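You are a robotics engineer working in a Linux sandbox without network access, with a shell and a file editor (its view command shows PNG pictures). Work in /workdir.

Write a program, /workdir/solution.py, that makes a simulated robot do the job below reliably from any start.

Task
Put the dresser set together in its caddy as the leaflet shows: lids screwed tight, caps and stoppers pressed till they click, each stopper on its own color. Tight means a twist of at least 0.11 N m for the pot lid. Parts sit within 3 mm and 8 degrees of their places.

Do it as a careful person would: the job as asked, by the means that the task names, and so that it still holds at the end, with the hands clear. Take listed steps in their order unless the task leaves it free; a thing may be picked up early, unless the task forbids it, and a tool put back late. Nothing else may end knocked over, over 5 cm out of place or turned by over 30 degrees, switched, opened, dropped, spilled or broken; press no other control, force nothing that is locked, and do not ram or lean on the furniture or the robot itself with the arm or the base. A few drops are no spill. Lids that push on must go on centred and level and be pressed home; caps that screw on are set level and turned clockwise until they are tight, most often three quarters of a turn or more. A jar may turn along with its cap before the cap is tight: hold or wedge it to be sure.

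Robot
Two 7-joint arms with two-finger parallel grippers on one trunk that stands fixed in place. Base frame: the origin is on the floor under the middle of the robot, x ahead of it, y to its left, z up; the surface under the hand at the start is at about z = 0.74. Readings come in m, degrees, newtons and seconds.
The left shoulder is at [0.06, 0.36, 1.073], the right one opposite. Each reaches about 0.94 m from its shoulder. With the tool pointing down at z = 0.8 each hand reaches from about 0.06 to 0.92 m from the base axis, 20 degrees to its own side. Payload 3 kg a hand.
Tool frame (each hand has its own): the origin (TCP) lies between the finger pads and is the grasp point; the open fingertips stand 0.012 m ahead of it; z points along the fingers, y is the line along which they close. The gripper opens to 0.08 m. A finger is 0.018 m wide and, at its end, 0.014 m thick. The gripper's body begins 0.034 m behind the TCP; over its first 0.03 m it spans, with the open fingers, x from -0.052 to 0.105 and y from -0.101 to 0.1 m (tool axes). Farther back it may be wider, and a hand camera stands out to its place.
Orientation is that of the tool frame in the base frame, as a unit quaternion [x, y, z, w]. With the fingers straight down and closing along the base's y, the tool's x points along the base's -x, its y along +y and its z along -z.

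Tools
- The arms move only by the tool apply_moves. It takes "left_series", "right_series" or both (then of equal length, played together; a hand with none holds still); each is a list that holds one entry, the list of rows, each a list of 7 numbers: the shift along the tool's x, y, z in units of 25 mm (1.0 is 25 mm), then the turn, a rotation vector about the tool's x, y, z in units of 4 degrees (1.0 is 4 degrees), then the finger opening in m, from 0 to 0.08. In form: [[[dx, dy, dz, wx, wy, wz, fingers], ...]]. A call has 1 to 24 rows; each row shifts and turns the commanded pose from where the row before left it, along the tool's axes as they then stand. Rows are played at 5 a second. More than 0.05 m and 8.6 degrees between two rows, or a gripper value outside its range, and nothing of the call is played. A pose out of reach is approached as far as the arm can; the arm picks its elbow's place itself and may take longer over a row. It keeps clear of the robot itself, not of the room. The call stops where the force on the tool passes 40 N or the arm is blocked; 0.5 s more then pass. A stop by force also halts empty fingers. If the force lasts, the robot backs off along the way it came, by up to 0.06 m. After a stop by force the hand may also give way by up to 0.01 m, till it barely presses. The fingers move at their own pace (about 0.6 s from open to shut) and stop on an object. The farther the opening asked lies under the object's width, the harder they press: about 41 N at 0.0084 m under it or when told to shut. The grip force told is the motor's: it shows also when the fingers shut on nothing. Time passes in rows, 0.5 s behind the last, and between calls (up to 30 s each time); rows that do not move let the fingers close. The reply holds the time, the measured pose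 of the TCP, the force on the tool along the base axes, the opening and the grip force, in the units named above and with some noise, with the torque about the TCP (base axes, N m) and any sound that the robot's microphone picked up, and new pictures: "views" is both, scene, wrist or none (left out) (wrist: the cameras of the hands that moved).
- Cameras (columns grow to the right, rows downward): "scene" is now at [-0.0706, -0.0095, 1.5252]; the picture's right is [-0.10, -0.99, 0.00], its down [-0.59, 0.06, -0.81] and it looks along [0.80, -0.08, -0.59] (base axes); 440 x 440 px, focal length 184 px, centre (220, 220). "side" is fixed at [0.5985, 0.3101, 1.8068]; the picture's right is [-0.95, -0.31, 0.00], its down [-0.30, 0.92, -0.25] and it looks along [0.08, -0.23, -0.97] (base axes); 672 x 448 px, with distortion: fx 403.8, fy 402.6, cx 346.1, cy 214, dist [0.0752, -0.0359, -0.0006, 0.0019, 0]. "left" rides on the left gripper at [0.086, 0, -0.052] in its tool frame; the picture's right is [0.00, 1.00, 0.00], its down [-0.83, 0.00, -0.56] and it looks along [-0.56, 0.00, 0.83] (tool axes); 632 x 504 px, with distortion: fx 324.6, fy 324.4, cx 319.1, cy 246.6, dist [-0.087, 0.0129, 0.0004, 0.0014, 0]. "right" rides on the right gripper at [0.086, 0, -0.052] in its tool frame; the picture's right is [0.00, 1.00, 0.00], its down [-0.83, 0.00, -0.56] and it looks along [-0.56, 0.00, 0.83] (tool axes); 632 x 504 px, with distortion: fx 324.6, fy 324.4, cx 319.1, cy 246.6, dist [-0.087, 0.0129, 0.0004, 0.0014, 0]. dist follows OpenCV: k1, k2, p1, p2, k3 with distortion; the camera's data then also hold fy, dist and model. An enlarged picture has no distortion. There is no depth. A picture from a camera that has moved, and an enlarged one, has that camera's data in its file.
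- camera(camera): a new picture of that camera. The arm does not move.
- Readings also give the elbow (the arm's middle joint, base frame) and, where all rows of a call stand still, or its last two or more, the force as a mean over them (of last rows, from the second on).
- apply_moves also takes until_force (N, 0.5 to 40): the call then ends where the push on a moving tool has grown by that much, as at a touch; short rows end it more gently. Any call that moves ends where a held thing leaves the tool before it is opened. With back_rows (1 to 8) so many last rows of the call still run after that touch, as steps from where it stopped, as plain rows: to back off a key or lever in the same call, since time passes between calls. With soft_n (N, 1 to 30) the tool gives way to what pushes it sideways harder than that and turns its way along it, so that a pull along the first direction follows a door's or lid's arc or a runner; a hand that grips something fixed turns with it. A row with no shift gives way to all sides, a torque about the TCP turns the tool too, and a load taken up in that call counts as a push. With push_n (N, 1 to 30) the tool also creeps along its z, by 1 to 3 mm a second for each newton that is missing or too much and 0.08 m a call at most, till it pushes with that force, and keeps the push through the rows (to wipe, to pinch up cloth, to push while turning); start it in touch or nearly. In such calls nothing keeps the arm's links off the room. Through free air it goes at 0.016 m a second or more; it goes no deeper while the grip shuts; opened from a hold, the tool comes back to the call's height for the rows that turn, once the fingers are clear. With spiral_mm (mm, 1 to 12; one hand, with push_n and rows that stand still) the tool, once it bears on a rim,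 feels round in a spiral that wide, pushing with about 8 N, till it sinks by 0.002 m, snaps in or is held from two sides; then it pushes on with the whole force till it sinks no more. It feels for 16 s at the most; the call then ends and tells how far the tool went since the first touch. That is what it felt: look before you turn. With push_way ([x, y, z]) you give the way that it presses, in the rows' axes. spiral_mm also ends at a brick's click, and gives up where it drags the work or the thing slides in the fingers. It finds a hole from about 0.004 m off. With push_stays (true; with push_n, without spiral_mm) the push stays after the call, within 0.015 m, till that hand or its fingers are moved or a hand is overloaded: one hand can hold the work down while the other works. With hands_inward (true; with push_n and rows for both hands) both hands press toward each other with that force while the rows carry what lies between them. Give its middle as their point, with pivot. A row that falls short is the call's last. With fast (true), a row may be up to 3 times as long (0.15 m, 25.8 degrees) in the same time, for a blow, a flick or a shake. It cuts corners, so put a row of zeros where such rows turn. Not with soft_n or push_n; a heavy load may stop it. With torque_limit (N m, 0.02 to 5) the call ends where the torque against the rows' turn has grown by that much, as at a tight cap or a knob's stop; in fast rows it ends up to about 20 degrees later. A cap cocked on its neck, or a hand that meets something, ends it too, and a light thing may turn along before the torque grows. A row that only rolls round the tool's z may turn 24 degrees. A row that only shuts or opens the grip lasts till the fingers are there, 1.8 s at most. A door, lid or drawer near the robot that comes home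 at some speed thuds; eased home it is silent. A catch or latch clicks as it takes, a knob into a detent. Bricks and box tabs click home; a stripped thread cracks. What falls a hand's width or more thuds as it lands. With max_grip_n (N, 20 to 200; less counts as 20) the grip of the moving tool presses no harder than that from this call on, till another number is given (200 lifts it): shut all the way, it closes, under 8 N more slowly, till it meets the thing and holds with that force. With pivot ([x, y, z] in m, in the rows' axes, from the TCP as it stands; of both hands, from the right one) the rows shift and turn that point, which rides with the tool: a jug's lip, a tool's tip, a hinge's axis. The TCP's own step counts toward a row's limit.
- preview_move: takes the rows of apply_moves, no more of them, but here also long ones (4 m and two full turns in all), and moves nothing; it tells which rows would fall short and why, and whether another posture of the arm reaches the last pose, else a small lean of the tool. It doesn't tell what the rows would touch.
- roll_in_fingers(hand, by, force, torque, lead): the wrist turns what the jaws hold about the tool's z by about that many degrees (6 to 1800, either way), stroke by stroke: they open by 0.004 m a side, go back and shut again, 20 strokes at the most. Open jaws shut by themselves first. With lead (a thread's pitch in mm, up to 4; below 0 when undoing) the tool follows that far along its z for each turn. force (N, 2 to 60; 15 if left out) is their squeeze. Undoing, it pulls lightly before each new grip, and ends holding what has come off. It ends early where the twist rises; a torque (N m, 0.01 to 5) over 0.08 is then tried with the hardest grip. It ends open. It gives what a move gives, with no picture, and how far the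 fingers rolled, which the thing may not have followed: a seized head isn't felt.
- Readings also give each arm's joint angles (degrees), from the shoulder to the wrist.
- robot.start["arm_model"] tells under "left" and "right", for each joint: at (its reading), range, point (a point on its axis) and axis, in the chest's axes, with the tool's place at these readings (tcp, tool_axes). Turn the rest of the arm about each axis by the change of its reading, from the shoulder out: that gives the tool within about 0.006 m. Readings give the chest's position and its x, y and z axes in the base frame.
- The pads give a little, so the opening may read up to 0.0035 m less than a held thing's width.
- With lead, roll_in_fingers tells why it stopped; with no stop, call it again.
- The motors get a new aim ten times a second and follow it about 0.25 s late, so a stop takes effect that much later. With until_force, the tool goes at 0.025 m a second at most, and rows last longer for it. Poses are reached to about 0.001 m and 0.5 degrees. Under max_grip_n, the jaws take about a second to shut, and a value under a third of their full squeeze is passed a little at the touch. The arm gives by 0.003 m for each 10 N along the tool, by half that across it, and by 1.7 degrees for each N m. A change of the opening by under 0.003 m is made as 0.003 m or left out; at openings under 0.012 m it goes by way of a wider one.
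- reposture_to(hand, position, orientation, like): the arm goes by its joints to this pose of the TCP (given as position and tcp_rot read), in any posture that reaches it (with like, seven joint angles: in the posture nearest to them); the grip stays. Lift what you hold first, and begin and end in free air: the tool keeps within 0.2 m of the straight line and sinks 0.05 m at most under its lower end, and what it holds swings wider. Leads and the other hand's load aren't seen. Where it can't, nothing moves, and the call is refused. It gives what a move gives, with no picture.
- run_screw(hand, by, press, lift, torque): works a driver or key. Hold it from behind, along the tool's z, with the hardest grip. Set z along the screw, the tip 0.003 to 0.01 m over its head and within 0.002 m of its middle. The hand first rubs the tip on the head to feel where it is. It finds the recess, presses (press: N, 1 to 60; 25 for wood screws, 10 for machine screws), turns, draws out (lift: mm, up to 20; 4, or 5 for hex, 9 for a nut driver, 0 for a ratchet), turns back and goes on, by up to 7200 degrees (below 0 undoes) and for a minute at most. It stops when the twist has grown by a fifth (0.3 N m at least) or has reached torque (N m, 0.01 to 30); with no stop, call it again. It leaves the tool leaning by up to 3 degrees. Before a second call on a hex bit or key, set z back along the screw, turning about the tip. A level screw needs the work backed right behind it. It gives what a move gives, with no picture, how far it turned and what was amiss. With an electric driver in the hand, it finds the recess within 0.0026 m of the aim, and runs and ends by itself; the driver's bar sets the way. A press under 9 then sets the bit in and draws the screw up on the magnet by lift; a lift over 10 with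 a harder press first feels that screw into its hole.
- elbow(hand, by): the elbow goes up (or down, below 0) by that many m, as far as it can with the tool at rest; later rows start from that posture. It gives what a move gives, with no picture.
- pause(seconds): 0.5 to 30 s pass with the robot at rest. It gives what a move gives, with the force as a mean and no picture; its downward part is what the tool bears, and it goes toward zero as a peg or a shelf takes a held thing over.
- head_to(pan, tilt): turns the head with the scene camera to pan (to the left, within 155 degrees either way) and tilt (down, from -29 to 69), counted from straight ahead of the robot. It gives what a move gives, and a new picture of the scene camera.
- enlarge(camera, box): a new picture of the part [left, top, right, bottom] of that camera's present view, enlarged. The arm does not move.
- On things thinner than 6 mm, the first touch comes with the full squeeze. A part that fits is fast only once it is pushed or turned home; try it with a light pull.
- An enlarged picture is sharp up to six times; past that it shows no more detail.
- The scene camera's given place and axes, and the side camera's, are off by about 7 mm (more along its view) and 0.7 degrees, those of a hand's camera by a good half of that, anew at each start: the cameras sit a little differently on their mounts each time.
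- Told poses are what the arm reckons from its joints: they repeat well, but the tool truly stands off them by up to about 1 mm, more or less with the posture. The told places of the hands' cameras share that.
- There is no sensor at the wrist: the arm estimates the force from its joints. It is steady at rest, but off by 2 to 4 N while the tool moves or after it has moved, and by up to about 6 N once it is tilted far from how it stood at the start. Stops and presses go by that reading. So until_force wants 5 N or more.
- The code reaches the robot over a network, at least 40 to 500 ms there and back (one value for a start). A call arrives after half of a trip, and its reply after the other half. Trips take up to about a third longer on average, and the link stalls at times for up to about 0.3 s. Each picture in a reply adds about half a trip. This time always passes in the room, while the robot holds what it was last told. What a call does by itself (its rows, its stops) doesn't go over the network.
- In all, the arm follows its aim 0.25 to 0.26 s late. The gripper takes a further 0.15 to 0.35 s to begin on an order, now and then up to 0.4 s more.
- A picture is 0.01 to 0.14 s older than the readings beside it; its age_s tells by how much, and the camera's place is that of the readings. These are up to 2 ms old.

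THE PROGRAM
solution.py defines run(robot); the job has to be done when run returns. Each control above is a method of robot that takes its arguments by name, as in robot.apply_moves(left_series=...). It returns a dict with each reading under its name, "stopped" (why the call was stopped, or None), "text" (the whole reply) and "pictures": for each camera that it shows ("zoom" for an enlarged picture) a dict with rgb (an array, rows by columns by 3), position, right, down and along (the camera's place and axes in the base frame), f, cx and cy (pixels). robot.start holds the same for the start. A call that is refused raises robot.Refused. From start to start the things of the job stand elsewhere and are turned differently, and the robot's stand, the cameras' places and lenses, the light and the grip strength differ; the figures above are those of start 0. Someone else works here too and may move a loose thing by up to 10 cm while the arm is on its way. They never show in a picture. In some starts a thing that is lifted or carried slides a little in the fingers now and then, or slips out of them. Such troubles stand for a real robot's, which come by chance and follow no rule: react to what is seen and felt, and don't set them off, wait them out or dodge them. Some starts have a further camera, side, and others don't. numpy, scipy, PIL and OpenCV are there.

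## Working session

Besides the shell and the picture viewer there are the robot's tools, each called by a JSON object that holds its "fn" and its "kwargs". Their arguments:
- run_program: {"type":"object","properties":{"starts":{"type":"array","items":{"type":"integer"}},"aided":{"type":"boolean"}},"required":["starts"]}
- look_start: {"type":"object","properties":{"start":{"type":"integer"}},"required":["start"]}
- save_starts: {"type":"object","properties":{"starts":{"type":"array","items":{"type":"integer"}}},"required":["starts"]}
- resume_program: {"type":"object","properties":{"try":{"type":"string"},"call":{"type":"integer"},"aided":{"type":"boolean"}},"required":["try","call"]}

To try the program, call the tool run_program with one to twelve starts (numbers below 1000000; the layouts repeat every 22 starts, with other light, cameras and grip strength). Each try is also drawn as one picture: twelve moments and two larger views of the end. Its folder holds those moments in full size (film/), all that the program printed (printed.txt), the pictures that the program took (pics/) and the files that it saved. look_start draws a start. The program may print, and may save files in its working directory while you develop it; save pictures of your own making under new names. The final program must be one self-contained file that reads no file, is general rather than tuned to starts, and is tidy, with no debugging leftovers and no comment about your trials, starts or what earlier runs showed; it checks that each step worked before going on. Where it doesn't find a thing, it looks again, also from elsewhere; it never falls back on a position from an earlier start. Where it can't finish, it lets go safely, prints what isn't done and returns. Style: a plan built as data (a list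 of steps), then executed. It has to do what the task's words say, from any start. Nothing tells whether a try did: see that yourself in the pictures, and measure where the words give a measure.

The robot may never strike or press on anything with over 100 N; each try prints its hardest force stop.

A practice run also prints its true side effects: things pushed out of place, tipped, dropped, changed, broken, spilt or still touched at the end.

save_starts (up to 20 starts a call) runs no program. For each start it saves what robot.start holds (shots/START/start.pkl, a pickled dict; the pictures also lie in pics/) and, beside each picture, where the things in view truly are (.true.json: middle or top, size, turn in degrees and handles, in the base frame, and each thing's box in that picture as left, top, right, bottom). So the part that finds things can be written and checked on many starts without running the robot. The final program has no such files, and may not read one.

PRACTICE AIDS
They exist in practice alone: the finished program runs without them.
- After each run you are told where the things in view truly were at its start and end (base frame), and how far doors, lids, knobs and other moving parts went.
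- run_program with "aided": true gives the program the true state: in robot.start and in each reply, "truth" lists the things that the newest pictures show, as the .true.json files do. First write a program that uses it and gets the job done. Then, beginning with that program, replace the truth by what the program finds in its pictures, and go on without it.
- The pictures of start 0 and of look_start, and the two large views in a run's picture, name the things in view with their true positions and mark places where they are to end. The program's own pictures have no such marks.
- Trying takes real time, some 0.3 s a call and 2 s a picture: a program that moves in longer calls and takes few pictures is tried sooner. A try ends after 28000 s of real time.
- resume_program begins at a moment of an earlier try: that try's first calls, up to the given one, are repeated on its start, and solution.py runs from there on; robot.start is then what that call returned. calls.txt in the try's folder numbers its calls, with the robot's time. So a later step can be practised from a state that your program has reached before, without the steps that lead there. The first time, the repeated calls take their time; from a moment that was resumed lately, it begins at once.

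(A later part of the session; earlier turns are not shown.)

```bash
cd /workdir; cat src/50_bench.py
```

```text
# ------------------------------------------------------- what is known to be where

CRUISE = TABLE + 0.135


class Thing:
    """A thing whose pose (local) is kept relative to its base: another thing, a hand or (None) the table.
    seat: the local pose at which it was put there; grip: the one at which it was last taken."""

    def __init__(self, name, kind):
        self.name, self.kind, self.shape = name, kind, kind.shape
        self.base = self.local = self.seat = self.grip = None
        self.lost, self.clings = True, False

    @property
    def pose(self):
        return self.local if self.base is None else self.base.pose @ self.local

    @property
    def known(self):
        return not self.lost and (not isinstance(self.base, Thing) or self.base.known)

    def put(self, pose, base):
        self.base, self.lost = base, False
        self.local = self.seat = pose if base is None else inverse(base.pose) @ pose

    def correct(self, pose):
        """Takes over a measured pose, unless that is farther off than the thing's pocket lets it go."""
        local = pose if self.base is None else inverse(self.base.pose) @ pose
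        if self.base is None or self.base.kind is not CADDY or offset_between(local, self.seat) < 2 * MM:
            self.local = local

    def forget(self):
        """Keeps the last pose only as a hint for the search."""
        if isinstance(self.base, Hand):
            self.put(self.pose, None)
        self.lost = True

    def lose(self, why):
        """Forgets the pose; returns the mishap to raise."""
        self.forget()
        return Mishap(f"the {self.name} {why}")


class Room:
    """The things as points, to tell how near a hand comes to them."""

    FAR = 0.02

    def __init__(self, things):
        clouds = [carry(thing.pose, thing.shape.skin) for thing in things]
        self.points = np.vstack([np.zeros((0, 3))] + clouds).T.copy()
        self.owners = np.repeat(np.arange(len(clouds)), [len(cloud) for cloud in clouds])
        self.slabs = [(k, thing.shape.solids[0], inverse(thing.pose))
                      for k, thing in enumerate(things) if thing.kind in (CADDY, BOARD)]
        self.count, self.memory = len(clouds), {}

    def gaps(self, bodies):
        """The least distance of the bodies (shape, pose) from each thing, and lastly from the table."""
        def close_to(box, points):
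            return ((points > box.low[:, None] - self.FAR) & (points < box.high[:, None] + self.FAR)).all(0)

        gaps = np.full(self.count + 1, self.FAR)
        for shape, pose in bodies:
            local = pose[:3, :3].T @ (self.points - pose[:3, 3:])
            near = close_to(shape, local)
            local, owners = local[:, near], self.owners[near]
            for solid in shape.solids if len(owners) else ():
                near = close_to(solid, local)
                if near.any():
                    np.minimum.at(gaps, owners[near], solid.distance(local[:, near].T))
            heights = shape.skin @ pose[2, :3] + pose[2, 3] - TABLE
            gaps[-1] = min(gaps[-1], heights.min())
            # An edge could dip into a broad top between that top's points.
            for k, slab, back in self.slabs if heights.min() < 0.035 else ():
                gaps[k] = min(gaps[k], slab.distance(carry(back @ pose, shape.skin[heights < heights.min() + MM])).min())
        return gaps

    def hand_gaps(self, hand, tool, opening, load=None):
        bodies = [(fingers_at(round(opening / MM)), tool), (HAND_BODY, tool), (WRIST, hand.linkage.wrist(tool))]
        return self.gaps(bodies + ([(load.shape, tool @ load.local)] if load else []))

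    def crowding(self, hand, tool, opening):
        """How cramped a tool pose is; infinite if the hand would touch something."""
        key = hand, round(opening / MM), (np.round(tool, 4) + 0.0).tobytes()
        if key not in self.memory:
            gaps = self.hand_gaps(hand, tool, opening) / MM
            self.memory[key] = np.inf if gaps.min() < 1 else np.sum(np.maximum(8 - gaps, 0) ** 2) / 8
        return self.memory[key]


class Bench:
    """The things on the table, and the two hands that look for them and move among them."""

    def __init__(self, robot):
        self.hands = [Hand(robot, "left"), Hand(robot, "right")]
        kinds = {"caddy": CADDY, "board": BOARD, "leaflet": LEAFLET}
        for side in ("left", "right"):
            kinds.update({f"{side} pot": POT, f"{side} lid": LID, f"{side} lipstick": LIPSTICK, f"{side} cap": CAP})
        for colour in BOTTLES:
            kinds.update({f"{colour} bottle": BOTTLES[colour], f"{colour} stopper": STOPPERS[colour]})
        self.things = {name: Thing(name, kind) for name, kind in kinds.items()}
        self.caddy, self.board = self.things["caddy"], self.things["board"]
        self.edge, self.corners, self.vain_searches = 0.0, None, 0

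    def known(self, *but):
        return [thing for thing in self.things.values() if thing.known and thing not in but]

    def missing(self):
        return [thing for thing in self.things.values() if thing.lost and thing.kind is not LEAFLET]

    def screens(self, *but):
        """What may hide a thing from a camera."""
        return [(thing.shape, thing.pose) for thing in self.known(*but)]

    def load(self, hand):
        return next((thing for thing in self.things.values() if thing.base is hand), None)

    def room(self, *but):
        return Room([thing for thing in self.known(*but) if thing.base not in self.hands])

    # Moving

    def way(self, hand, goal):
        """Poses that lead up, across as low as is safely possible, and down to the goal."""
        room, load, best, widest = self.room(), self.load(hand), None, 2 * MM
        low = max(hand.pose[2, 3], goal[2, 3], 0 if load else CRUISE)
        for rise in (0, 0.012, 0.025, 0.04, 0.06, 0.08, 0.11, 0.14, 0.18):
            ends = [raised(pose, max(0, min(low, 0.98) + rise - pose[2, 3])) for pose in (hand.pose, goal)]
            gap = np.inf
            for pose in [ends[0]] + hand.linkage.glide(*ends, 0.02):
                gap = min(gap, room.hand_gaps(hand, pose, hand.fingers, load).min())
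                if gap < widest:
                    break
            else:
                best, widest = ends, gap
            if widest > 17 * MM:
                break
        if best is None:
            raise Mishap("no free way for the hand")
        stops = [hand.pose, *best, goal]
        legs = [(a, b) for a, b in zip(stops, stops[1:]) if not np.allclose(a, b, atol=1e-5)]
        return [pose for a, b in legs for pose in hand.linkage.glide(a, b, 0.03 if load else 0.045)]

    def go(self, hand, goal, views="none"):
        for _ in range(2):
            stopped = hand.play(self.way(hand, goal) + [goal], views=views)
            self.check_load(hand)
            if stopped:
                raise Mishap(f"the {hand.side} hand was stopped: {stopped}")
            if gap_between(hand.pose, goal) < 4 * MM and angle_between(hand.pose, goal) < 2:
                return
        raise Mishap(f"the {hand.side} hand didn't get to its place")

    def park(self, hand):
        rest = tool_pose(hand.linkage.shoulder * [1, 1.4, 1] + [0.34, 0, -0.07], 180)
        if offset_between(hand.pose, rest) > 0.03:
            self.go(hand, rest)

    def look_from(self, hand, goal, opening=0.08):
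        """Takes the hand to the goal, the other one being out of its way, and returns its camera's view."""
        for other in self.hands:
            if other is not hand:
                self.park(other)
        if not self.load(hand):
            hand.fingers = min(opening, 0.08)
        self.go(hand, goal, "wrist")
        return hand.view()

    def check_load(self, hand):
        load = self.load(hand)
        if load and (hand.opening < 6 * MM or "left the tool" in (hand.reply["stopped"] or "")):
            raise load.lose("slipped out of the fingers")

    # Looking

    def viewpoints(self, hand, point, distance, count):
        """Tool poses from which the camera sees the point: the handiest, and others as unlike as can be."""
        room, options = self.room(), []
        inward = unit((hand.linkage.shoulder - point) * [1, 1, 0])
        for heading, tilt, short in itertools.product(range(0, 360, 30), (0, 18, -15), (0, 0.2, 0.4)):
            pose = hand.looking_at(point + inward * short * distance, heading, tilt, distance)
            cost = hand.linkage.posture(pose).strain + 4 * short + abs(tilt) / 30
            if cost < 4 and room.hand_gaps(hand, pose, 0.08, self.load(hand)).min() >= Room.FAR:
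                options.append((cost, pose))
        chosen = []
        while options and len(chosen) < count:
            def appeal(option):
                cost, pose = option
                unlike = [angle_between(pose, other) + 1.5 * math.degrees(np.linalg.norm(pose[:3, 2] - other[:3, 2]))
                          for other in chosen]
                return min(unlike, default=-angle_between(pose, hand.pose) / 3) - 15 * cost

            chosen.append(max(options, key=appeal)[1])
        return chosen

    def overviews(self):
        """Views from high up over the table, more and more of it."""
        left, right = self.hands
        for hand, x, y, heading, tilt in ((right, 0.76, -0.2, 180, 12), (left, 0.76, 0.2, 180, 12),
                                          (right, 0.85, -0.35, 150, 0), (left, 0.85, 0.35, 210, 0),
                                          (right, 0.68, -0.05, 230, 10), (left, 0.68, 0.05, 130, 10),
                                          (right, 0.65, -0.45, 180, 15), (left, 0.65, 0.45, 180, 15)):
            yield self.look_from(hand, hand.looking_at(np.array([x, y, TABLE]), heading, tilt, 0.44))

    def views_of(self, pose):
        """Three nearer views of the table round a place, by the hand that is best placed for them;
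        after a search in vain they are taken from elsewhere."""
        aside = turn("z", 137 * self.vain_searches) @ (0.03 if self.vain_searches else 0, 0, 0)
        point = np.r_[pose[:2, 3], TABLE + 0.015] + aside
        for hand in sorted(self.hands, key=lambda each: np.linalg.norm(each.linkage.shoulder - point)):
            for distance in ((0.24, 0.2, 0.28)[self.vain_searches % 3], 0.32):
                goals = self.viewpoints(hand, point, distance, 3)
                if goals and gap_between(goals[0], goals[1]) > 0.04:
                    return [self.look_from(hand, goal) for goal in goals]
        return []

    def calibrate(self, hand):
        """Looks at the caddy from round about, to learn how the camera sits on the hand."""
        views, poses = [], []
        goals = self.viewpoints(hand, carry(self.caddy.pose, CADDY.shape.middle), 0.27, 5)
        for goal in sorted(goals, key=lambda pose: -hand.linkage.posture(pose).roll):
            view = self.look_from(hand, goal)
            fit = fit_resting(view, CADDY, self.caddy.pose, self.screens(self.caddy), 22 * MM, 3, lift=6)
            fit = refine([view], CADDY, fit.pose, slack((5, 5, 5), (0.6, 0.6, 0.6)), self.screens(self.caddy), 3.0)
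            if fit.good:
                views, poses = views + [view], poses + [fit.pose]
        if len(views) >= 4:
            pose, error = hand.calibrate(views, poses)
            if error < 1.0:
                self.caddy.put(pose, None)
                return True
        return False

    def find_caddy(self):
        for view in self.overviews():
            fits = find(view, CADDY, lift=6)
            if fits:
                return self.caddy.put(upright(*fits[0].pose[:2, 3], TABLE, yaw_of(fits[0].pose)), None)
        raise Mishap("the caddy is nowhere to be seen")

    def place_leaflet(self):
        hand = self.hands[1]
        for heading in (180, 205, 155):
            view = self.look_from(hand, hand.looking_at(self.caddy.pose[:3, 3] + [0.12, 0, 0], heading, -12, 0.46))
            pose = find_leaflet([view], self.caddy.pose)
            if pose is not None:
                return self.things["leaflet"].put(pose, None)

    def survey(self):
        """Calibrates both cameras and finds every thing."""
        for hand in reversed(self.hands):
            for attempt in range(3):
                if attempt or self.caddy.lost:
                    self.find_caddy()
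                    self.place_leaflet()
                if self.calibrate(hand):
                    break
            else:
                raise Mishap(f"the {hand.side} camera couldn't be calibrated")
        views = []
        for view in self.overviews():
            views.append(view)
            self.take_stock(view)
            if len(views) > 1 and not self.missing():
                break
        self.edge = find_near_edge(views)
        self.search()
        points = np.vstack([carry(thing.pose, thing.shape.skin) for thing in self.known()])
        feet = points[points[:, 2] < TABLE + 0.03, :2]
        self.corners = feet.min(0), feet.max(0)

    def take_stock(self, view):
        """Enters the things not yet found that this view shows standing on the table."""
        for thing in self.missing():
            if thing.local is None and thing.name not in BOARD_PLACES:
                fits = find(view, thing.kind, self.screens())
                pose = next((fit.pose for fit in fits if self.in_bounds(thing.shape, fit.pose)
                             and self.room().gaps([(thing.shape, fit.pose)]).min() > -2 * MM), None)
                if pose is not None and thing is self.board:
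                    self.stock_board(view, pose)
                elif pose is not None:
                    thing.put(pose, None)

    def in_bounds(self, shape, pose):
        """Whether a thing could be at this pose: on the table or on another thing, and not behind the leaflet."""
        leaflet, middle = self.things["leaflet"], carry(pose, shape.middle)
        if leaflet.known:
            across, behind, _ = carry(inverse(leaflet.pose), middle)
            if behind > 0 and abs(across) < 0.25:
                return False
        gaps = self.room().gaps([(shape, pose)])
        return middle[0] > self.edge and offset_between(pose, self.caddy.pose) < 0.7 and gaps[-1] > -4 * MM and gaps.min() < 6 * MM

    def search(self):
        """Finds whatever is missing."""
        for thing in self.missing():
            best = Fit(None)
            for place in self.likely_places(thing) if thing.lost else ():
                fit = self.examine(thing, place)
                if fit.merit and offset_between(fit.pose, place) > 0.1:
                    fit = self.examine(thing, fit.pose)
                best = best_fit([best, fit])
                if best.sure or not thing.lost:
                    break
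            if thing.lost and not best.good:
                self.vain_searches += 1
                raise Mishap(f"the {thing.name} is nowhere to be seen")
            self.vain_searches = 0
            if thing is self.board and thing.lost:
                thing.put(min(likenesses(BOARD, best.pose), key=lambda pose: angle_between(pose, thing.pose)), None)
            elif thing.lost:
                stayed = thing.base is not None and gap_between(best.pose, thing.pose) < 4 * MM and is_upright(best.pose)
                thing.put(best.pose, thing.base if stayed else None)

    def likely_places(self, thing):
        """Where a missing thing was last, and then wherever it seems to be from high up."""
        if thing.local is not None:
            yield thing.pose
        standing, points = self.leads(thing, list(self.overviews()), self.caddy.pose, 0.6)
        places = standing + [frame(point) for point in points]
        yield from (pose for k, pose in enumerate(places) if all(offset_between(pose, other) > 0.06 for other in places[:k]))

    def leads(self, thing, views, middle, radius):
        """Poses at which the thing seems to stand on the table, and points round middle that have its colour."""
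        standing, paint = [], thing.kind.paint
        for view in views:
            self.take_stock(view)
            # Gold, white and black show up on many things; the bottles' colours only on their like and the leaflet.
            alike = [other for other in self.known() if paint not in BOTTLES or other.kind.paint == paint or other.kind is LEAFLET]
            view.blank([(solid, other.pose) for other in alike for solid in other.shape.solids
                        if other not in (self.caddy, self.board) or solid is not other.shape.solids[0]])
            standing += [fit.pose for fit in find(view, thing.kind, self.screens())]
        return standing, [] if thing.kind.large else blobs(views, thing.kind, middle[:3, 3], radius, self.edge, self.screens())

    def examine(self, thing, place):
        """Looks at a place from three sides, and returns the fit of the thing that suits these pictures best."""
        kind, views, others = thing.kind, self.views_of(place), self.screens()
        if not views:
            return Fit(place)
        level = slack((3, 3, 1), (0, 0, 4))
        unmoved = refine(views, kind, fit_resting(views[0], kind, place, others, 10 * MM, 6).pose, level, others)
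        standing, points = self.leads(thing, views, place, 0.25)
        fits = [refine(views, kind, pose, level, others) for pose in standing]
        for point in points:
            fits.append(fit_anyhow(views, kind, point, others))
            if fits[-1].sure:
                break
        fits = [fit for fit in fits if fit.paint > 0.1 and fit.edges > 0.5] + [unmoved] * int(unmoved.edges > 0.65)
        best = strongest([fit for fit in fits if fit.seen > 0.3 and self.in_bounds(kind.shape, fit.pose)] + [Fit(place)])[0]
        return replace(best, pose=tidied(kind, cap_way_up(views, best.pose, others) if kind is CAP else best.pose))

    def stock_board(self, view, pose):
        """Enters the board and the small parts on it, as their colours show them to be laid out."""
        def layout(board, order):
            names = [f"{colour} stopper" for colour in order] + list(BOARD_PLACES)[3:]
            return [(self.things[name], board @ frame(np.multiply(place, MM)))
                    for name, place in zip(names, BOARD_PLACES.values())]

        options = itertools.product((pose, spun(pose, 180)), itertools.permutations(("pink", "green", "blue")))
        board, order = max(options, key=lambda each: sum(paint_at(view, thing.kind, place, ())[0]
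                                                         for thing, place in layout(*each)))
        self.board.put(board, None)
        for thing, place in layout(board, order):
            thing.put(place, self.board)

    def follow(self, view, thing, least=0.2):
        """Measures a resting thing anew near where it was. Returns False if at least that share
        of it should be in view and it isn't there."""
        others, large = self.screens(thing), thing.kind.large
        outline = Outline(view, thing.shape, thing.pose, others)
        if len(outline) < max(least * outline.total, 20):
            return True
        guess = raised(thing.pose, TABLE - thing.pose[2, 3]) if large else thing.pose
        for reach in (1, 3) if thing.base is None else (0.6,):
            fit = fit_resting(view, thing.kind, guess, others, reach * 5 * MM, reach * (1.5 if large else 5), 0.5 * large)
            if fit.good:
                thing.correct(fit.pose)
                return True
            if large and fit.edges > 0.45 and gap_between(fit.pose, guess) < 1.5 * MM:
                return True
        return False

    def follow_bases(self, view, thing):
        """Measures what the thing stands on; one that it half hides and that can't have moved far may go unseen."""
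        if thing.base is not None and thing.base.base is None:
            self.confirm(view, thing.base)
        elif thing.base is not None:
            self.follow_bases(view, thing.base)
            self.follow(view, thing.base, 0.35)

    def confirm(self, view, thing, least=0.2):
        self.follow_bases(view, thing)
        if not self.follow(view, thing, least):
            raise thing.lose("isn't where it was")

    def review(self, view, thing):
        """Measures the loose things round this one."""
        for other in self.known(thing, self.caddy, self.board, self.things["leaflet"]):
            if other.base is None and offset_between(other.pose, thing.pose) < 0.17:
                self.confirm(view, other, 0.8)

    def inspect(self, hand, view):
        """Measures how the hand holds its load."""
        load = self.load(hand)
        fit = fit_held(view, load.kind, load.grip)
        if not fit.good:
            raise Mishap(f"the {load.name} isn't seen between the fingers")
        load.put(fit.pose, hand)

    def check_seat(self, view, thing):
        """Makes sure that a thing sits in or on its base as deep as it is thought to."""
        self.follow_bases(view, thing)
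        fit = refine([view], thing.kind, thing.pose, slack((0.6, 0.6, 3), (0, 0, 2)), self.screens(thing), 9.0)
        if not fit.good or offset_between(fit.pose, thing.pose) > 4 * MM:
            raise thing.lose("isn't in its place")
        if abs(fit.pose[2, 3] - thing.pose[2, 3]) > 2.5 * MM:
            thing.put(fit.pose, thing.base)
            raise Mishap(f"the {thing.name} isn't seated")
```

```bash
cd /workdir; cat src/80_job.py; cat dev/hooks.py; cat dev/ed.py
```

```text
# ------------------------------------------------------------------ the job


@dataclass(frozen=True)
class Step:
    """After the action, the part is at `place` in the frame of base, `depth` deep in or over it (mm)."""
    action: str
    part: str
    base: str
    place: tuple
    depth: float = 0


def into_pocket(part, pocket):
    return [Step("set", part, "caddy", (*POCKETS[pocket][:2], 8), 15)]


def onto(action, part, base, loose, home, depth):
    return [Step("set", part, base, (0, 0, loose), depth), Step(action, part, base, (0, 0, home))]


SIDES = ("left", "right")
PLAN = list(itertools.chain(
    *(into_pocket(f"{side} pot", f"{side} pot") for side in SIDES),
    *(onto("screw", f"{side} lid", f"{side} pot", 35, 30, 5) for side in SIDES),
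    *(into_pocket(f"{colour} bottle", colour) for colour in ("green", "blue", "pink")),
    *(onto("press", f"{colour} stopper", f"{colour} bottle", 62, 60, 9) for colour in ("green", "blue", "pink")),
    *(into_pocket(f"{side} lipstick", f"{side} lipstick") for side in SIDES),
    *(onto("press", f"{side} cap", f"{side} lipstick", 30, 28.4, 29) for side in SIDES)))

TRIES = 8
TWIST = 0.2
PUSHES = (12, 18, 24, 30, 36)


class Job:
    """Carries out the plan's steps. Each action raises a Mishap unless its check shows that it worked."""

    def __init__(self, robot):
        self.robot, self.bench = robot, Bench(robot)
        self.handler = Handler(self.bench)
        self.done, self.clicked = set(), set()

    def set(self, part, base, place, depth):
        self.clicked.discard(part)
        clicks = {hand: hand.clicks for hand in self.bench.hands}
        hand = self.handler.bring(part, base, place, depth)
        if hand.clicks > clicks[hand]:
            self.clicked.add(part)
        try:
            self.bench.check_seat(hand.view(), part)
        except Mishap:
            self.handler.check_release(hand, part)
            raise

    def screw(self, part, base, place, _):
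        hand, grasp = self.handler.handiest(part, [grasp for grasp in grasps(part.kind) if grasp.cost == 0])
        self.handler.grip(part, hand, grasp, FULL_GRIP)
        hand.screw(720, 0.08)
        # Short turns from here on, so that the caddy can't be swung round.
        tight = any(hand.screw(25, TWIST) for _ in range(3)) and hand.screw(15, TWIST)
        self.handler.withdraw(hand)
        part.put(base.pose @ place, base)
        self.bench.check_seat(hand.view(), part)
        if not tight:
            raise Mishap(f"the {part.name} isn't tight")

    def press(self, part, base, place, _):
        hand, grasp = self.handler.handiest(part, fingertips_on(part.kind))
        goal, clicks = self.handler.approach(part, hand, grasp, 0.0), hand.clicks
        hand.move(raised(goal, -4 * MM), step=0.002, until_force=6)
        for force in PUSHES:
            hand.push(force)
            if hand.clicks > clicks or part in self.clicked:
                self.clicked.add(part)
                part.put(base.pose @ place, base)
                break
        self.handler.withdraw(hand)
        self.bench.check_seat(hand.view(), part)
        if part not in self.clicked:
            raise Mishap(f"the {part.name} didn't click")

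    def pending(self):
        """The steps still to do, among them those of a part that has left its place."""
        things = self.bench.things
        self.done = {step for step in self.done if things[step.part].base is things[step.base]}
        return [step for step in PLAN if step not in self.done]

    def next_step(self):
        self.bench.search()
        step, things = self.pending()[0], self.bench.things
        action = getattr(self, step.action)
        action(things[step.part], things[step.base], frame(np.multiply(step.place, MM)), step.depth * MM)
        self.done.add(step)

    def attempt(self, work):
        """Does the work. After a mishap it gets the hands clear and tries again, now and then with a fresh grasp."""
        for count in range(1, TRIES + 1):
            try:
                return work()
            except (Mishap, self.robot.Refused):
                if count == TRIES:
                    raise
            for hand in self.bench.hands:
                with contextlib.suppress(Mishap):
                    self.handler.withdraw(hand)
                    if count % 3 == 0:
                        self.handler.put_aside(hand)

    def finish(self):
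        """Leaves the hands empty and clear."""
        for hand in self.bench.hands:
            with contextlib.suppress(Mishap, self.robot.Refused):
                self.handler.withdraw(hand)
                self.handler.put_aside(hand)
                self.bench.park(hand)


def run(robot):
    job = Job(robot)
    try:
        job.attempt(job.bench.survey)
        while job.pending():
            job.attempt(job.next_step)
    except (Mishap, robot.Refused) as trouble:
        print(f"Stopped: {trouble}")
    job.finish()
    for step in job.pending():
        print(f"Not done: {step.action} the {step.part}")

# ======================= development hooks =======================
import pickle as _pk, time as _time
np.set_printoptions(suppress=True,precision=2,linewidth=200)
_LOG=open('log.txt','w',buffering=1); say=print
def log(*a): say(*a,file=_LOG)
_N={'view':0,'call':0,'verbose':False}
def _desc(p): return f"({p[0,3]*1e3:.1f},{p[1,3]*1e3:.1f},{p[2,3]*1e3:.1f}|{yaw_of(p):.1f},{lean_of(p):.1f})"
def _fd(f): return f"seen {f.seen:.2f} edges {f.edges:.2f} paint {f.paint:.2f}"
_view=Hand.view
def _v(self):
    v=_view(self); _N['view']+=1; v.n=_N['view']
    pic=dict(self.reply['pictures'][self.side]); cv2.imwrite(f"v{v.n:03d}.png",pic.pop('rgb')[:,:,::-1])
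    b=_N.get('bench')
    state={n:(t.pose, getattr(t.base,'name',None) or getattr(t.base,'side',None),t.lost) for n,t in b.things.items() if t.local is not None} if b else None
    _pk.dump(dict(pic=pic,tool=v.tool,mount=self.mount,opening=self.opening,grey=v.grey,side=self.side,truth=self.reply.get('truth'),state=state),open(f"v{v.n:03d}.pkl",'wb'))
    log(f"    view {v.n} {self.side} call {_N['call']} t={self.reply['time']} tool {_desc(self.pose)}")
    return v
Hand.view=_v
_note=Hand.note
def _n(self,reply):
    r=_note(self,reply); _N['call']+= 'arm_model' not in reply; _N['t']=reply['time']
    ex=[l for l in reply['text'].split('\n') if l and not l.startswith(('time','left_','right_','chest','head pan','stops so far','pictures','It is shown')) and 'joints allow' not in l] if 'arm_model' not in reply else []
    if ex or _N.get('verbose'): log(f"    [{_N['call']}] t={reply['time']} {self.side} {_desc(self.pose)} F{self.force} T{self.torque*10}e-1 g{self.opening*1e3:.1f}/{reply[self.side+'_grasp_force']} j7 {self.roll} el {np.array(reply[self.side+'_elbow'])*100}",[e.replace("the force on the tool changed by as much as was asked; the commanded pose now lies on the row's line, as far along as the tool got","UF")[:330] for e in ex])
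    return r
Hand.note=_n
_binit=Bench.__init__
def _bi(self,robot):
    _binit(self,robot); _N['bench']=self
Bench.__init__=_bi
_cal=Hand.calibrate
def _c(self,views,poses):
    r=_cal(self,views,poses); d=inverse(self.told_mount)@self.mount
    log('  calibrated',self.side,len(views),'views; mount',(self.mount-self.told_mount)[:3,3]*1e3,np.degrees(rotation_between(self.told_mount,self.mount)),'bias',round(self.bias[2]*1e3,2),'err',round(r[1],2),'caddy',_desc(r[0]))
    return r
Hand.calibrate=_c
_mi=Mishap.__init__
def _m(self,*a):
    log('  MISHAP',f"[{_N['call']}] v{_N['view']}",*a); _mi(self,*a)
Mishap.__init__=_m
def _dump(b):
    for n,t in b.things.items(): log('   ',n,_desc(t.pose) if t.local is not None else None,'LOST' if t.lost else '')
_follow=Bench.follow
def _f(self,view,thing,*a,**k):
    p=thing.pose; _N['fit']=None
    try: return _follow(self,view,thing,*a,**k)
    finally: log(f"      follow {thing.name}",f"d={(thing.pose-p)[:3,3]*1e3} -> {_desc(thing.pose)} {_fd(_N['fit'])}" if _N['fit'] else 'unseen')
Bench.follow=_f
_rf=refine
def refine(*a,**k):
    _N['fit']=_rf(*a,**k); return _N['fit']
_ne=find_near_edge
def find_near_edge(v):
    e=_ne(v); log('  EDGE',e); return e
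_ho=Bench.check_seat
def _h(self,view,thing):
    base=thing.base
    try: return _ho(self,view,thing)
    finally: log(f"  HEIGHT {thing.name} {_desc(inverse(base.pose)@_N['fit'].pose)} {_fd(_N['fit'])}" if _N['fit'] else '  HEIGHT none')
Bench.check_seat=_h
_ts=Bench.take_stock
def _t(self,view):
    m=self.missing(); t0=_time.process_time(); _ts(self,view)
    if any(t.local is None for t in m) or len(m)>len(self.missing()): log(f"  STOCK v{view.n} {_time.process_time()-t0:.1f}s",[f"{t.name}{_desc(t.pose)}" for t in m if not t.lost and t.base is not self.board],'missing',[t.name for t in self.missing()])
Bench.take_stock=_t
_ex=Bench.examine
def _e(self,thing,guess):
    t0=_time.process_time(); n=_N['view']; f=_ex(self,thing,guess)
    log(f"  EXAMINE {thing.name} v{n+1} at {_desc(guess)} -> {_desc(f.pose)} {_fd(f)} {_time.process_time()-t0:.1f}s"); return f
Bench.examine=_e
_fh=fit_held
def fit_held(view,kind,grip):
    tool=view.tool; f=_fh(view,kind,grip); g=inverse(tool)@f.pose; d=(carry(g,kind.shape.middle)-carry(grip,kind.shape.middle))*1e3; r=np.degrees(rotation_between(grip,g))
    log(f"      held d={d} rot={r} -> {_desc(f.pose)} {_fd(f)}",'SLID' if np.abs(d).max()>3 or np.abs(r).max()>4 else ''); return f
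_pr=plan_route
def plan_route(bench,thing,target):
    t0=_time.process_time(); r,last=_pr(bench,thing,target)
    if r.hand is None: log(f"  ROUTE {thing.name} none {_time.process_time()-t0:.1f}s"); return r,last
    log(f"  ROUTE {thing.name} {r.hand.side} cost {r.cost:.1f} h {r.grasp.tool[2,3]*1e3:.0f} w {r.grasp.width*1e3:.1f} pick {_desc(thing.pose@r.grasp.tool)} place {_desc(r.goal@r.grasp.tool)} goal {_desc(r.goal)} last {last} {_time.process_time()-t0:.1f}s"); return r,last
_hv=Handler.hover
def _hov(self,*a,**k):
    _N['target']=_hv(self,*a,**k); _N['thing']=a[0]; return _N['target']
Handler.hover=_hov
_mv=Hand.move
def _mov(self,*a,**k):
    r=_mv(self,*a,**k)
    if _N.get('target') is not None:
        t=_N['thing']; log(f"  LOWERED {t.name} d={(t.pose-_N['target'])[:3,3]*1e3} F={self.force}",'touch' if r else 'NO TOUCH'); _N['target']=None
    return r
Hand.move=_mov
def _wrap(name):
    f=getattr(Job,name)
    def g(self,part,*a):
        _N['verbose']=True; log(f"===== {name} {part.name} [{_N['call']}] t={_N['t']}"); return f(self,part,*a)
    setattr(Job,name,g)
for _x in ('set','screw','press'): _wrap(_x)
_run=run
def run(robot):
    try: _run(robot)
    finally: log('END',_N['call'],'calls',_N['view'],'views t',_N.get('t')); _dump(_N['bench'])
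_hd=Handler.handiest
def _hdl(self,thing,options):
    t0=_time.process_time(); h,g=_hd(self,thing,options)
    if len(options)>500: log(f"  ROUTE makeshift {thing.name} {h.side} cost {g.cost:.1f} w {g.width*1e3:.1f} give {g.give*1e3:.0f} pick {_desc(thing.pose@g.tool)} {_time.process_time()-t0:.1f}s")
    return h,g
Handler.handiest=_hdl
def sub(f,a,b):
    f='/workdir/src/'+f if '/' not in f else f
    s=open(f).read(); assert s.count(a)==1,(f,a,s.count(a)); open(f,'w').write(s.replace(a,b))
def cut(f,a,b,new):
    """replace from the start of a up to (not including) b; b None = end of file"""
    f='/workdir/src/'+f if '/' not in f else f
    s=open(f).read(); assert s.count(a)==1,(f,a,s.count(a)); i=s.index(a); j=len(s) if b is None else s.index(b,i+1)
    open(f,'w').write(s[:i]+new+s[j:])
```

```bash
cd /workdir; cat src/30_vision.py src/35_fitting.py
```

```text
# ------------------------------------------------------------------- vision


class View:
    """One picture of a hand's camera (its axes: x right, y down, z along the view)."""

    def __init__(self, picture, tool, mount, fingers, grey=None):
        self.rgb = picture["rgb"]
        self.tool, self.pose, self.fingers = tool, tool @ mount, fingers
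        self.focal = np.array([picture["f"], picture.get("fy", picture["f"])])
        self.centre = np.array([picture["cx"], picture["cy"]]) - 0.5
        self.dist = np.array(picture.get("dist", np.zeros(5)), float)
        self.size = np.array(self.rgb.shape[1::-1])
        self.grey = self.table_colour() if grey is None else grey
        self.paint, self.blanked = functools.cache(self.likeness), np.zeros(self.rgb.shape[:2], np.uint8)

    def table_colour(self):
        """The commonest colour at the table's level round the middle of the view."""
        middle = self.on_plane([self.centre], TABLE)[0]
        points = middle + grid(np.linspace(-0.2, 0.2, 25), np.linspace(-0.3, 0.3, 35), [0])
        colours = self.sample(self.rgb, self.pixels(points[self.unscreened(points)])).astype(np.float32) + 1
        tint = np.ptp(np.log(colours), axis=1)
        return np.median(colours[tint < np.percentile(tint, 25) + 0.1], axis=0)

    def hues(self):
        """Log brightness, red/green and blue/green against the table."""
        rgb = (cv2.GaussianBlur(self.rgb.astype(np.float32), (0, 0), 1.2) + 1) / self.grey
        return np.log(np.dstack([rgb.mean(2), rgb[..., 0] / rgb[..., 1], rgb[..., 2] / rgb[..., 1]]))

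    def likeness(self, paint):
        """How well each pixel matches a paint, from 0 to 1."""
        middle, spread = np.array(PAINTS[paint], np.float32)
        return 1 / (1 + (((self.hues - middle) / spread) ** 2).sum(2) ** 3) * (1 - self.blanked)

    def blank(self, solids):
        """Leaves the colour of these (solid, pose) out of account."""
        for solid, pose in solids:
            pixels = self.pixels(carry(pose, solid.skin(np.linalg.norm(solid.high - solid.low) / 10)))
            if self.shows(pixels).any():
                border = cv2.convexHull(np.clip(pixels, -4000, 4000).round().astype(np.int32))
                cv2.polylines(cv2.fillConvexPoly(self.blanked, border, 1), [border], True, 1, 5)
        self.paint.cache_clear()

    def slopes(self):
        """The picture's edges as (xx, xy, yy) products of its gradient."""
        level = 64 / np.sqrt(self.tones[..., :1] + 0.03)
        gx, gy = (level * cv2.Sobel(self.tones, -1, *way) / 8 for way in ((1, 0), (0, 1)))
        return np.dstack([(gx * gx).sum(2), (gx * gy).sum(2), (gy * gy).sum(2)])

    def tones(self):
        """Smoothed brightness and two colour contrasts, in linear light so that blur doesn't move an edge."""
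        mix = np.array([[0.33, 0.34, 0.33], [1.0, -1.0, 0.0], [0.45, 0.45, -0.9]], np.float32)
        return cv2.GaussianBlur((self.rgb.astype(np.float32) / 128) ** 2 @ mix.T, (0, 0), 0.9)

    def pixels(self, points):
        local = carry(inverse(self.pose), points)
        x, y = np.moveaxis(local[..., :2] / np.maximum(local[..., 2:], 1e-3), -1, 0)
        k1, k2, p1, p2, _ = self.dist
        r2 = np.minimum(x * x + y * y, 3.0)
        grow = 1 + k1 * r2 + k2 * r2 * r2
        bent = (x * grow + 2 * p1 * x * y + p2 * (r2 + 2 * x * x), y * grow + p1 * (r2 + 2 * y * y) + 2 * p2 * x * y)
        return np.stack(bent, -1) * self.focal + self.centre

    def on_plane(self, pixels, z):
        """Where the rays of these pixels meet the level z."""
        matrix = np.array([[self.focal[0], 0, self.centre[0]], [0, self.focal[1], self.centre[1]], [0, 0, 1]])
        flat = cv2.undistortPoints(np.array(pixels, float).reshape(-1, 1, 2), matrix, self.dist)[:, 0]
        rays = np.c_[flat, np.ones(len(flat))] @ self.pose[:3, :3].T
        return self.pose[:3, 3] + rays * ((z - self.pose[2, 3]) / np.minimum(rays[:, 2:], -1e-3))

    def shows(self, pixels, border=3):
        return ((pixels > border) & (pixels < self.size - 1 - border)).all(-1)

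    def scale(self, point):
        """Pixels a metre at this point."""
        return self.focal[0] / max(carry(inverse(self.pose), point)[2], 0.03)

    def sample(self, image, pixels):
        if not len(pixels):
            return np.zeros(pixels.shape[:-1] + image.shape[2:])
        where = pixels.reshape(len(pixels), -1, 2).astype(np.float32)
        values = cv2.remap(image, where, None, cv2.INTER_LINEAR, borderMode=cv2.BORDER_REPLICATE)
        return values.reshape(pixels.shape[:-1] + image.shape[2:])

    def unscreened(self, points, others=()):
        """Which points are in the picture and hidden neither by the fingers nor by others: (shape, pose)."""
        free = self.shows(self.pixels(points))
        for shape, pose in [(self.fingers, self.tool), *others]:
            back = inverse(pose)
            free[free] = ~shape.hides(carry(back, points[free]), carry(back, self.pose[:3, 3]), 1.0 * MM)
        return free


class Outline:
    """The edges that a shape at a pose should show in a view."""

    def __init__(self, view, shape, pose, others=(), samples=60):
        self.view = view
        scale = view.scale(carry(pose, shape.middle))
        spacing = max(2.0 / scale, shape.size / samples)
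        points, tangents = shape.outline(carry(inverse(pose), view.pose[:3, 3]), spacing)
        self.total = len(points)
        free = view.unscreened(carry(pose, points), others)
        self.local = points[free]
        self.points = carry(pose, self.local)
        self.pixels = view.pixels(self.points)
        self.along = unit(view.pixels(self.points + 1e-4 * tangents[free] @ pose[:3, :3].T) - self.pixels)
        self.across = self.along[:, ::-1] * [1, -1]
        moves = (view.pixels(self.points[:, None] + 1e-5 * np.eye(3)) - self.pixels[:, None]) / 1e-5
        self.gain = np.einsum("nkp,np->nk", moves, self.across)

    def __len__(self):
        return len(self.points)

    def motion(self, pivot):
        """Pixels that each edge moves across itself for a shift and a turn about pivot."""
        return np.hstack([self.gain, np.cross(self.points - pivot, self.gain)])

    def contrast(self, reach):
        """Edge strength across the outline, in half-pixel steps from -reach to reach."""
        steps = np.arange(-2 * reach - 1, 2 * reach + 2) / 2
        spots = (self.pixels[:, None, None] + steps[None, :, None, None] * self.across[:, None, None]
                 + np.array([-1.5, 0, 1.5])[None, None, :, None] * self.along[:, None, None])
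        tones = self.view.sample(self.view.tones, spots).mean(2)
        level = np.sqrt(tones[..., 0].mean(1, keepdims=True) + 0.03)
        return 64 * np.linalg.norm(tones[:, 2:] - tones[:, :-2], axis=-1) / level

    def matches(self, reach):
        """Offset (pixels) of the likeliest edge from each point, and a weight for it."""
        whole = int(math.ceil(reach)) + 1
        strength = self.contrast(whole)
        before, here, after = strength[:, :-2], strength[:, 1:-1], strength[:, 2:]
        steps = np.arange(-2 * whole + 1, 2 * whole) / 2
        merit = np.where((here >= before) & (here > after), here, 0) * np.exp(-(steps / reach) ** 2)
        rows, best = np.arange(len(merit)), merit.argmax(1)
        a, b, c = before[rows, best], here[rows, best], after[rows, best]
        offset = steps[best] + 0.25 * np.clip((a - c) / np.minimum(a - 2 * b + c, -1e-6), -2, 2)
        return offset, np.where(merit[rows, best] > 0, np.clip((b - 1.2) / 3.0, 0, 1), 0)
# ------------------------------------------------------------------ fitting


@dataclass(frozen=True)
class Fit:
    """A fitted pose, with the shares of its outline that are in view and that lie on edges, the share
    of its body that has the right colour, and the number of outline points in view."""
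    pose: np.ndarray
    seen: float = 0.0
    edges: float = 0.0
    paint: float = 0.0
    points: int = 0

    @property
    def merit(self):
        return self.edges + 0.5 * self.paint if self.seen > 0.12 else 0.0

    @property
    def evidence(self):
        """Among fits to the same pictures, this is greatest for the one that explains the most."""
        return self.points * (self.edges + 0.25 * self.paint - 0.55) if self.points else -np.inf

    @property
    def good(self):
        return self.merit > 0 and self.edges > 0.62 - 0.2 * self.paint

    @property
    def sure(self):
        return self.good and self.merit > 0.85 and self.seen > 0.3


def slack(shifts, turns, axes=np.eye(3)):
    """Columns: the usual error of a pose along (mm) and about (degrees) each of the axes."""
    return np.kron(np.eye(2), axes) * np.r_[np.multiply(shifts, MM), np.radians(turns)]


def robust_step(rows, offsets, weights, taken, width):
    """Gauss-Newton step for unknowns of unit spread, of which `taken` is used up; far edges count little."""
    step = np.zeros(rows.shape[1])
    for scale in (2 * width, width, width):
        trust = weights / (1 + ((offsets - rows @ step) / scale) ** 2) ** 2
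        step = np.linalg.solve(rows.T * trust @ rows + np.eye(len(step)), rows.T @ (trust * offsets) - taken)
    return step


def paint_at(view, kind, pose, others, shifts=np.zeros((1, 3))):
    points = carry(pose, kind.shape.heart)
    points = points[view.unscreened(points, others)]
    if len(points) < 5:
        return np.zeros(len(shifts))
    return view.sample(view.paint(kind.paint), view.pixels(points + shifts[:, None])).mean(1)


def search(views, kind, poses, shifts, others):
    """Each of these poses moved by the shift that suits the pictures best; the best suited first."""
    def suits(view, pose):
        outline = Outline(view, kind.shape, pose, others, samples=25)
        if len(outline) < 8:
            return np.zeros(len(shifts))
        xx, xy, yy = np.moveaxis(view.sample(view.slopes, view.pixels(outline.points + shifts[:, None])), -1, 0)
        nx, ny = outline.across.T
        across = np.sqrt(np.abs(xx * nx * nx + 2 * xy * nx * ny + yy * ny * ny))
        along = np.sqrt(np.abs(xx + yy - across * across))
        return ((across - along) / (across + along + 3)).mean(1) + 0.5 * paint_at(view, kind, pose, others, shifts)

    scores = np.array([sum(suits(view, pose) for view in views) for pose in poses])
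    return [shifted(poses[k], shifts[scores[k].argmax()]) for k in np.argsort(-scores.max(1))]


def refine(views, kind, guess, freedom, others=(), reach=5.0):
    """Fits the outline to the pictures' edges, from a guess that is within `reach` pixels."""
    pose, pivot, taken = guess, carry(guess, kind.shape.middle), np.zeros(freedom.shape[1])
    for pixels in np.geomspace(reach, 1.8, 4):
        outlines = [Outline(view, kind.shape, pose, others) for view in views]
        shown = [outline for outline in outlines if len(outline) >= 12]
        if not shown:
            return Fit(guess)
        offsets, weights = np.hstack([outline.matches(pixels) for outline in shown])
        rows = np.vstack([outline.motion(pivot) for outline in shown]) @ freedom
        step = robust_step(rows, offsets, weights, taken, 0.45 * pixels)
        taken += step
        pose = nudged(guess, freedom @ taken, pivot)
    tolerance = 0.8 + 0.15 * MM * views[0].scale(pivot)
    edges = np.mean((np.abs(offsets - rows @ step) < tolerance) & (weights > 0.1))
    paint = np.mean([paint_at(outline.view, kind, pose, others)[0] for outline in shown])
    return Fit(pose, len(rows) / sum(outline.total for outline in outlines), edges, paint, len(rows))


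def best_fit(fits):
    return max(fits, key=lambda fit: fit.merit)


def strongest(fits):
    return sorted(fits, key=lambda fit: -fit.evidence)


def spun(pose, degrees, pivot=None):
    """The pose turned about the upright through pivot."""
    return nudged(pose, np.r_[0, 0, 0, 0, 0, math.radians(degrees)], pose[:3, 3] if pivot is None else pivot)


def fit_resting(view, kind, guess, others, shift, yaw, lift=0.0):
    """Fits a thing that rests on a level face, within `shift` m and `yaw` degrees of the guess;
    `lift` is how uncertain (mm) that face's height is."""
    pivot = carry(guess, kind.shape.middle)
    step = max(2.0 / view.scale(pivot), shift / 10)
    if kind.period == 0 and abs(guess[2, 2]) > 0.999:
        yaw = 0
    ticks = np.linspace(-shift, shift, 1 + 2 * math.ceil(shift / step))
    yaws = np.linspace(-yaw, yaw, 1 + 2 * math.ceil(yaw / math.degrees(3 * step / kind.shape.size)))
    levels = np.array([-1.5, 0, 1.5] if lift > 3 else [0]) * lift * MM
    found = search([view], kind, [spun(guess, a, pivot) for a in yaws], grid(ticks, ticks, levels), others)[0]
    freedom, reach = slack((5, 5, lift), (0, 0, 8 if yaw else 0)), max(4.0, 1.5 * step * view.scale(pivot))
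    return best_fit(refine([view], kind, pose, freedom, others, reach) for pose in (found, guess))


def fit_held(view, kind, grip):
    """Fits a thing between the fingers. One picture tells its depth poorly, so it is taken to sit
    as it was gripped, or else to have slid along its own axis, unless another seat suits the picture far better."""
    guess, axes = view.tool @ grip, view.tool[:3, :3]
    firm = slack((0.2, 0.3, 3), (0.3, 0.3, 0.3), np.c_[np.cross(axes[:, 1], guess[:3, 2]), axes[:, 1], guess[:3, 2]])
    fit = refine([view], kind, guess, firm, reach=6.0)
    if fit.edges < 0.7:
        slides = np.arange(-24, 12, 0.5)[:, None] * MM * guess[:3, 2]
        fit = best_fit([fit, refine([view], kind, search([view], kind, [guess], slides, ())[0], firm)])
    if fit.edges < 0.8:
        swings = [nudged(guess, np.r_[0, 0, 0, axes[:, 1] * math.radians(a)], view.tool[:3, 3])
                  for a in range(-24, 25, 4)]
        slides = grid(np.arange(-14, 15), [0], np.arange(-16, 25)) * MM @ axes.T
        loose = best_fit(refine([view], kind, pose, slack((3, 0.3, 3), (0.3, 3, 0.3), axes))
                         for pose in (fit.pose, search([view], kind, swings, slides, ())[0]))
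        if not fit.good or loose.edges > fit.edges + 0.15:
            return loose
    return fit


def spots(view, kind, others, count=4):
    """The poses on the table whose colour best suggests the thing, standing upright."""
    middle, radius = view.on_plane([view.centre], TABLE)[0], 0.4
    body, centre = kind.shape.solids[0].skin(kind.shape.size / 12), kind.shape.core
    cell = np.ptp(body, axis=0)[:2].max() / 18
    ticks = np.arange(-radius - 14 * cell, radius + 14 * cell, cell)
    points = grid(middle[0] + ticks, middle[1] + ticks, [TABLE + centre[2]]).reshape(len(ticks), len(ticks), 3)
    pixels = view.pixels(points)
    shown = view.shows(pixels).astype(np.float32)
    plan = view.sample(view.paint(kind.paint), pixels) * shown
    gap = 1 + round(0.3 * np.ptp(body[:, 2]) / cell)
    yaws = np.arange(0, 180, 7.5) if np.ptp(np.ptp(body, axis=0)[:2]) > 2 * cell else [0.0]
    scores = []
    for yaw in yaws:
        inside = np.zeros((2 * (16 + gap) + 1,) * 2, np.uint8)
        corners = ((body - centre) @ turn("z", yaw).T)[:, 1::-1] / cell + 16 + gap
        cv2.fillConvexPoly(inside, cv2.convexHull(np.round(corners).astype(np.int32)), 1)
        ring = cv2.dilate(inside, None, iterations=gap + 2) - cv2.dilate(inside, None, iterations=gap)
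        inner, outer = (cv2.filter2D(plan, -1, k / k.sum())
                        / np.maximum(cv2.filter2D(shown, -1, k / k.sum()), 0.7) for k in (inside, ring))
        scores.append(inner - outer)
    score = np.max(scores, 0) * (np.linalg.norm(points[..., :2] - middle[:2], axis=-1) < radius)
    peaks = np.argwhere((score == cv2.dilate(score, np.ones((9, 9)))) & (score > 0.18))
    peaks = peaks[view.unscreened(points[tuple(peaks.T)], others)]
    peaks = sorted(map(tuple, peaks), key=lambda at: -score[at])[:count]
    return [upright(*points[at][:2], TABLE, yaws[np.argmax(scores, 0)[at]]) for at in peaks]


def find(view, kind, others=(), lift=0.0):
    """Good fits of the thing standing upright on the table; the best first."""
    sweep, turns = (8, range(0, kind.period, 180)) if kind.large else (45, range(0, kind.period or 90, 90))
    fits = [best_fit(fit_resting(view, kind, spun(guess, a), others, 14 * MM, sweep, lift) for a in turns)
            for guess in spots(view, kind, others)]
    return sorted((fit for fit in fits if fit.edges > 0.6 and fit.seen > 0.45 and fit.paint > 0.25),
                  key=lambda fit: -fit.merit)


def blobs(views, kind, middle, radius, edge, others):
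    """Points over the table, within radius of middle, at which all the views that see them show
    the thing's colour; the likeliest first."""
    ticks = np.arange(-radius, radius, 5 * MM)
    points = grid(middle[0] + ticks, middle[1] + ticks, TABLE + np.arange(8, 90, 5) * MM)
    body = kind.shape.solids[0]
    thickness, votes = (body.high - body.low).min(), []
    for view in views:
        paint = cv2.GaussianBlur(view.paint(kind.paint), (0, 0), 0.25 * thickness * view.scale(middle))
        votes.append(view.sample(paint, view.pixels(points.reshape(len(ticks), -1, 3))).ravel())
    likely = (np.sort(votes, 0)[-2] > 0.1) & (points[:, 0] > edge)
    points, votes = points[likely], np.array(votes)[:, likely]
    if not len(points):
        return []
    voting = np.array([view.unscreened(points, others) for view in views])
    count = voting.sum(0)
    score = np.exp((np.log(votes + 0.02) * voting).sum(0) / np.maximum(count, 1)) * np.minimum(count - 1, 1.5)
    found = []
    while score.max() > 0.15 and len(found) < 4:
        near = np.linalg.norm(points - points[score.argmax()], axis=1)
        core = (near < 0.6 * kind.shape.size) & (score > 0.8 * score.max())
        found.append(points[core].mean(0))
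        score[near < 0.7 * kind.shape.size] = 0
    return found


def level_attitudes(kind):
    """The ways, but for a turn about the upright, in which a thing can rest on a level face:
    standing, upside down, and lying on its sides."""
    sides = [turn("y", 90) @ turn("z", roll) for roll in range(0, kind.period or 90, 90)]
    return [np.eye(3), turn("y", 180), *sides]


def flipped(shape):
    return frame(2 * shape.core, turn("x", 180))


def cap_way_up(views, pose, others):
    """The pose of a cap, turned over if it stands the other way up. Its two ends have the same outline,
    but its mouth is far darker than its wall."""
    if abs(pose[2, 2]) < 0.9:
        return pose
    upright_pose = pose if pose[2, 2] > 0 else pose @ flipped(CAP.shape)
    wall = np.vstack([circle(CAP.shape.high[0], z * MM, 2 * MM)[0] for z in (8, 19, 30)])
    top, shades = circle(4 * MM, CAP.shape.height, MM)[0], ([], [])
    for view in views:
        eye = carry(inverse(upright_pose), view.pose[:3, 3])
        for shade, points in zip(shades, (wall[dot(unit(wall * [1, 1, 0]), unit(eye - wall)) > 0.15], top)):
            points = carry(upright_pose, points)
            shade += list(view.sample(view.hues, view.pixels(points[view.unscreened(points, others)]))[:, 0])
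    if not all(shades):
        return pose
    return upright_pose @ flipped(CAP.shape) if np.median(shades[0]) - np.median(shades[1]) > 1 else upright_pose


def fit_anyhow(views, kind, point, others):
    """Fits a thing whose coloured part is at about this point, whichever way it lies."""
    core, free = kind.shape.core, slack((5, 5, 5), (12, 12, 12))
    level = [turn("z", yaw) @ attitude for attitude in level_attitudes(kind)
             for yaw in range(0, 360 if abs(attitude[2, 2]) < 0.5 else kind.period or 1, 10)]
    leaning = [turn("z", yaw) @ turn("y", lean) @ turn("z", roll) for lean in (18, 36, 54, 72, 108, 126, 144, 162)
               for yaw in 360 * spaced(math.sin(math.radians(lean)), 0.05) for roll in range(0, kind.period or 1, 30)]
    ticks, fit = np.linspace(-9, 9, 7) * MM, Fit(frame(point - core))
    for rotations, heights in ((level, np.linspace(-16, 16, 9) * MM), (leaning, ticks)):
        poses = search(views, kind, [frame(point - each @ core, each) for each in rotations], grid(ticks, ticks, heights), others)
        rough = strongest(refine(views, kind, pose, free, others, 7.0) for pose in poses[:12])[:3]
        guesses = [each.pose for each in rough] + [each.pose @ flipped(kind.shape) for each in rough]
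        fit = strongest([fit] + [refine(views, kind, pose, free, others, 4.0) for pose in guesses])[0]
        if fit.edges > 0.75:
            break
    return fit


def tidied(kind, pose):
    """A freely fitted pose, put right where it is nearly level or nearly on the table.
    A round thing is also rolled so that its y axis is level."""
    pivot = carry(pose, kind.shape.middle)
    rotation = pose[:3, :3]
    if not kind.period:
        rotation = turn("z", math.degrees(math.atan2(pose[1, 2], pose[0, 2]))) @ turn("y", lean_of(pose))
    steepest = np.abs(rotation[2]).argmax()
    leveller = Rotation.align_vectors([UP * np.sign(rotation[2, steepest])], [rotation[:, steepest]])[0]
    if leveller.magnitude() < math.radians(8):
        rotation = leveller.as_matrix() @ rotation
    pose = frame(pivot - rotation @ kind.shape.middle, rotation)
    above = lowest(kind.shape, pose) - TABLE
    return raised(pose, -above) if above < 2.5 * MM else pose


def find_near_edge(views):
    """The x of the table's edge on the robot's side, along the whole of which the colour changes; 0 if there is none."""
    xs = np.arange(0.25, 0.7, 0.002)
    points, changes, shown = grid(xs, np.linspace(-0.4, 0.4, 60), [TABLE]), 0, 0
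    for view in views:
        ahead, behind = (view.sample(view.hues, view.pixels(points + (dx, 0, 0))) for dx in (4 * MM, -4 * MM))
        free = view.unscreened(points)
        changes += (free * np.minimum(np.linalg.norm(ahead - behind, axis=1) / 0.2, 1)).reshape(len(xs), -1).sum(1)
        shown += free.reshape(len(xs), -1).sum(1)
    share = changes / np.maximum(shown, 30)
    return xs[share.argmax()] if share.max() > 0.6 else 0.0


def find_leaflet(views, caddy):
    """The leaflet's front sheet somewhere behind the caddy: white within its borders and not round them."""
    inside = np.vstack([grid((-195, 195), [0], range(15, 300, 40)), grid(range(-195, 200, 30), [0], (10, 30))]) * MM
    around = np.vstack([grid((-230, 230), [0], range(15, 300, 40)), grid(range(-195, 200, 30), [0], (-12, -30))]) * MM
    shifts = caddy[:3, 3] + grid(np.arange(0.06, 0.36, 0.008), np.arange(-0.3, 0.3, 0.012), [0])
    whites = [cv2.GaussianBlur(view.paint("white"), (0, 0), 2.5) for view in views]
    best, top = None, 0.15
    for yaw in range(-130, -49, 3):
        rotation, score = turn("z", yaw) @ LEAFLET_LEAN, 0
        for (view, white), (points, sign) in itertools.product(zip(views, whites), ((inside, 1), (around, -1))):
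            pixels = view.pixels(points @ rotation.T + shifts[:, None])
            score += sign * (view.sample(white, pixels) * view.shows(pixels)).mean(1) / len(views)
        if score.max() > top:
            best, top = frame(shifts[score.argmax()], rotation), score.max()
    return best
```

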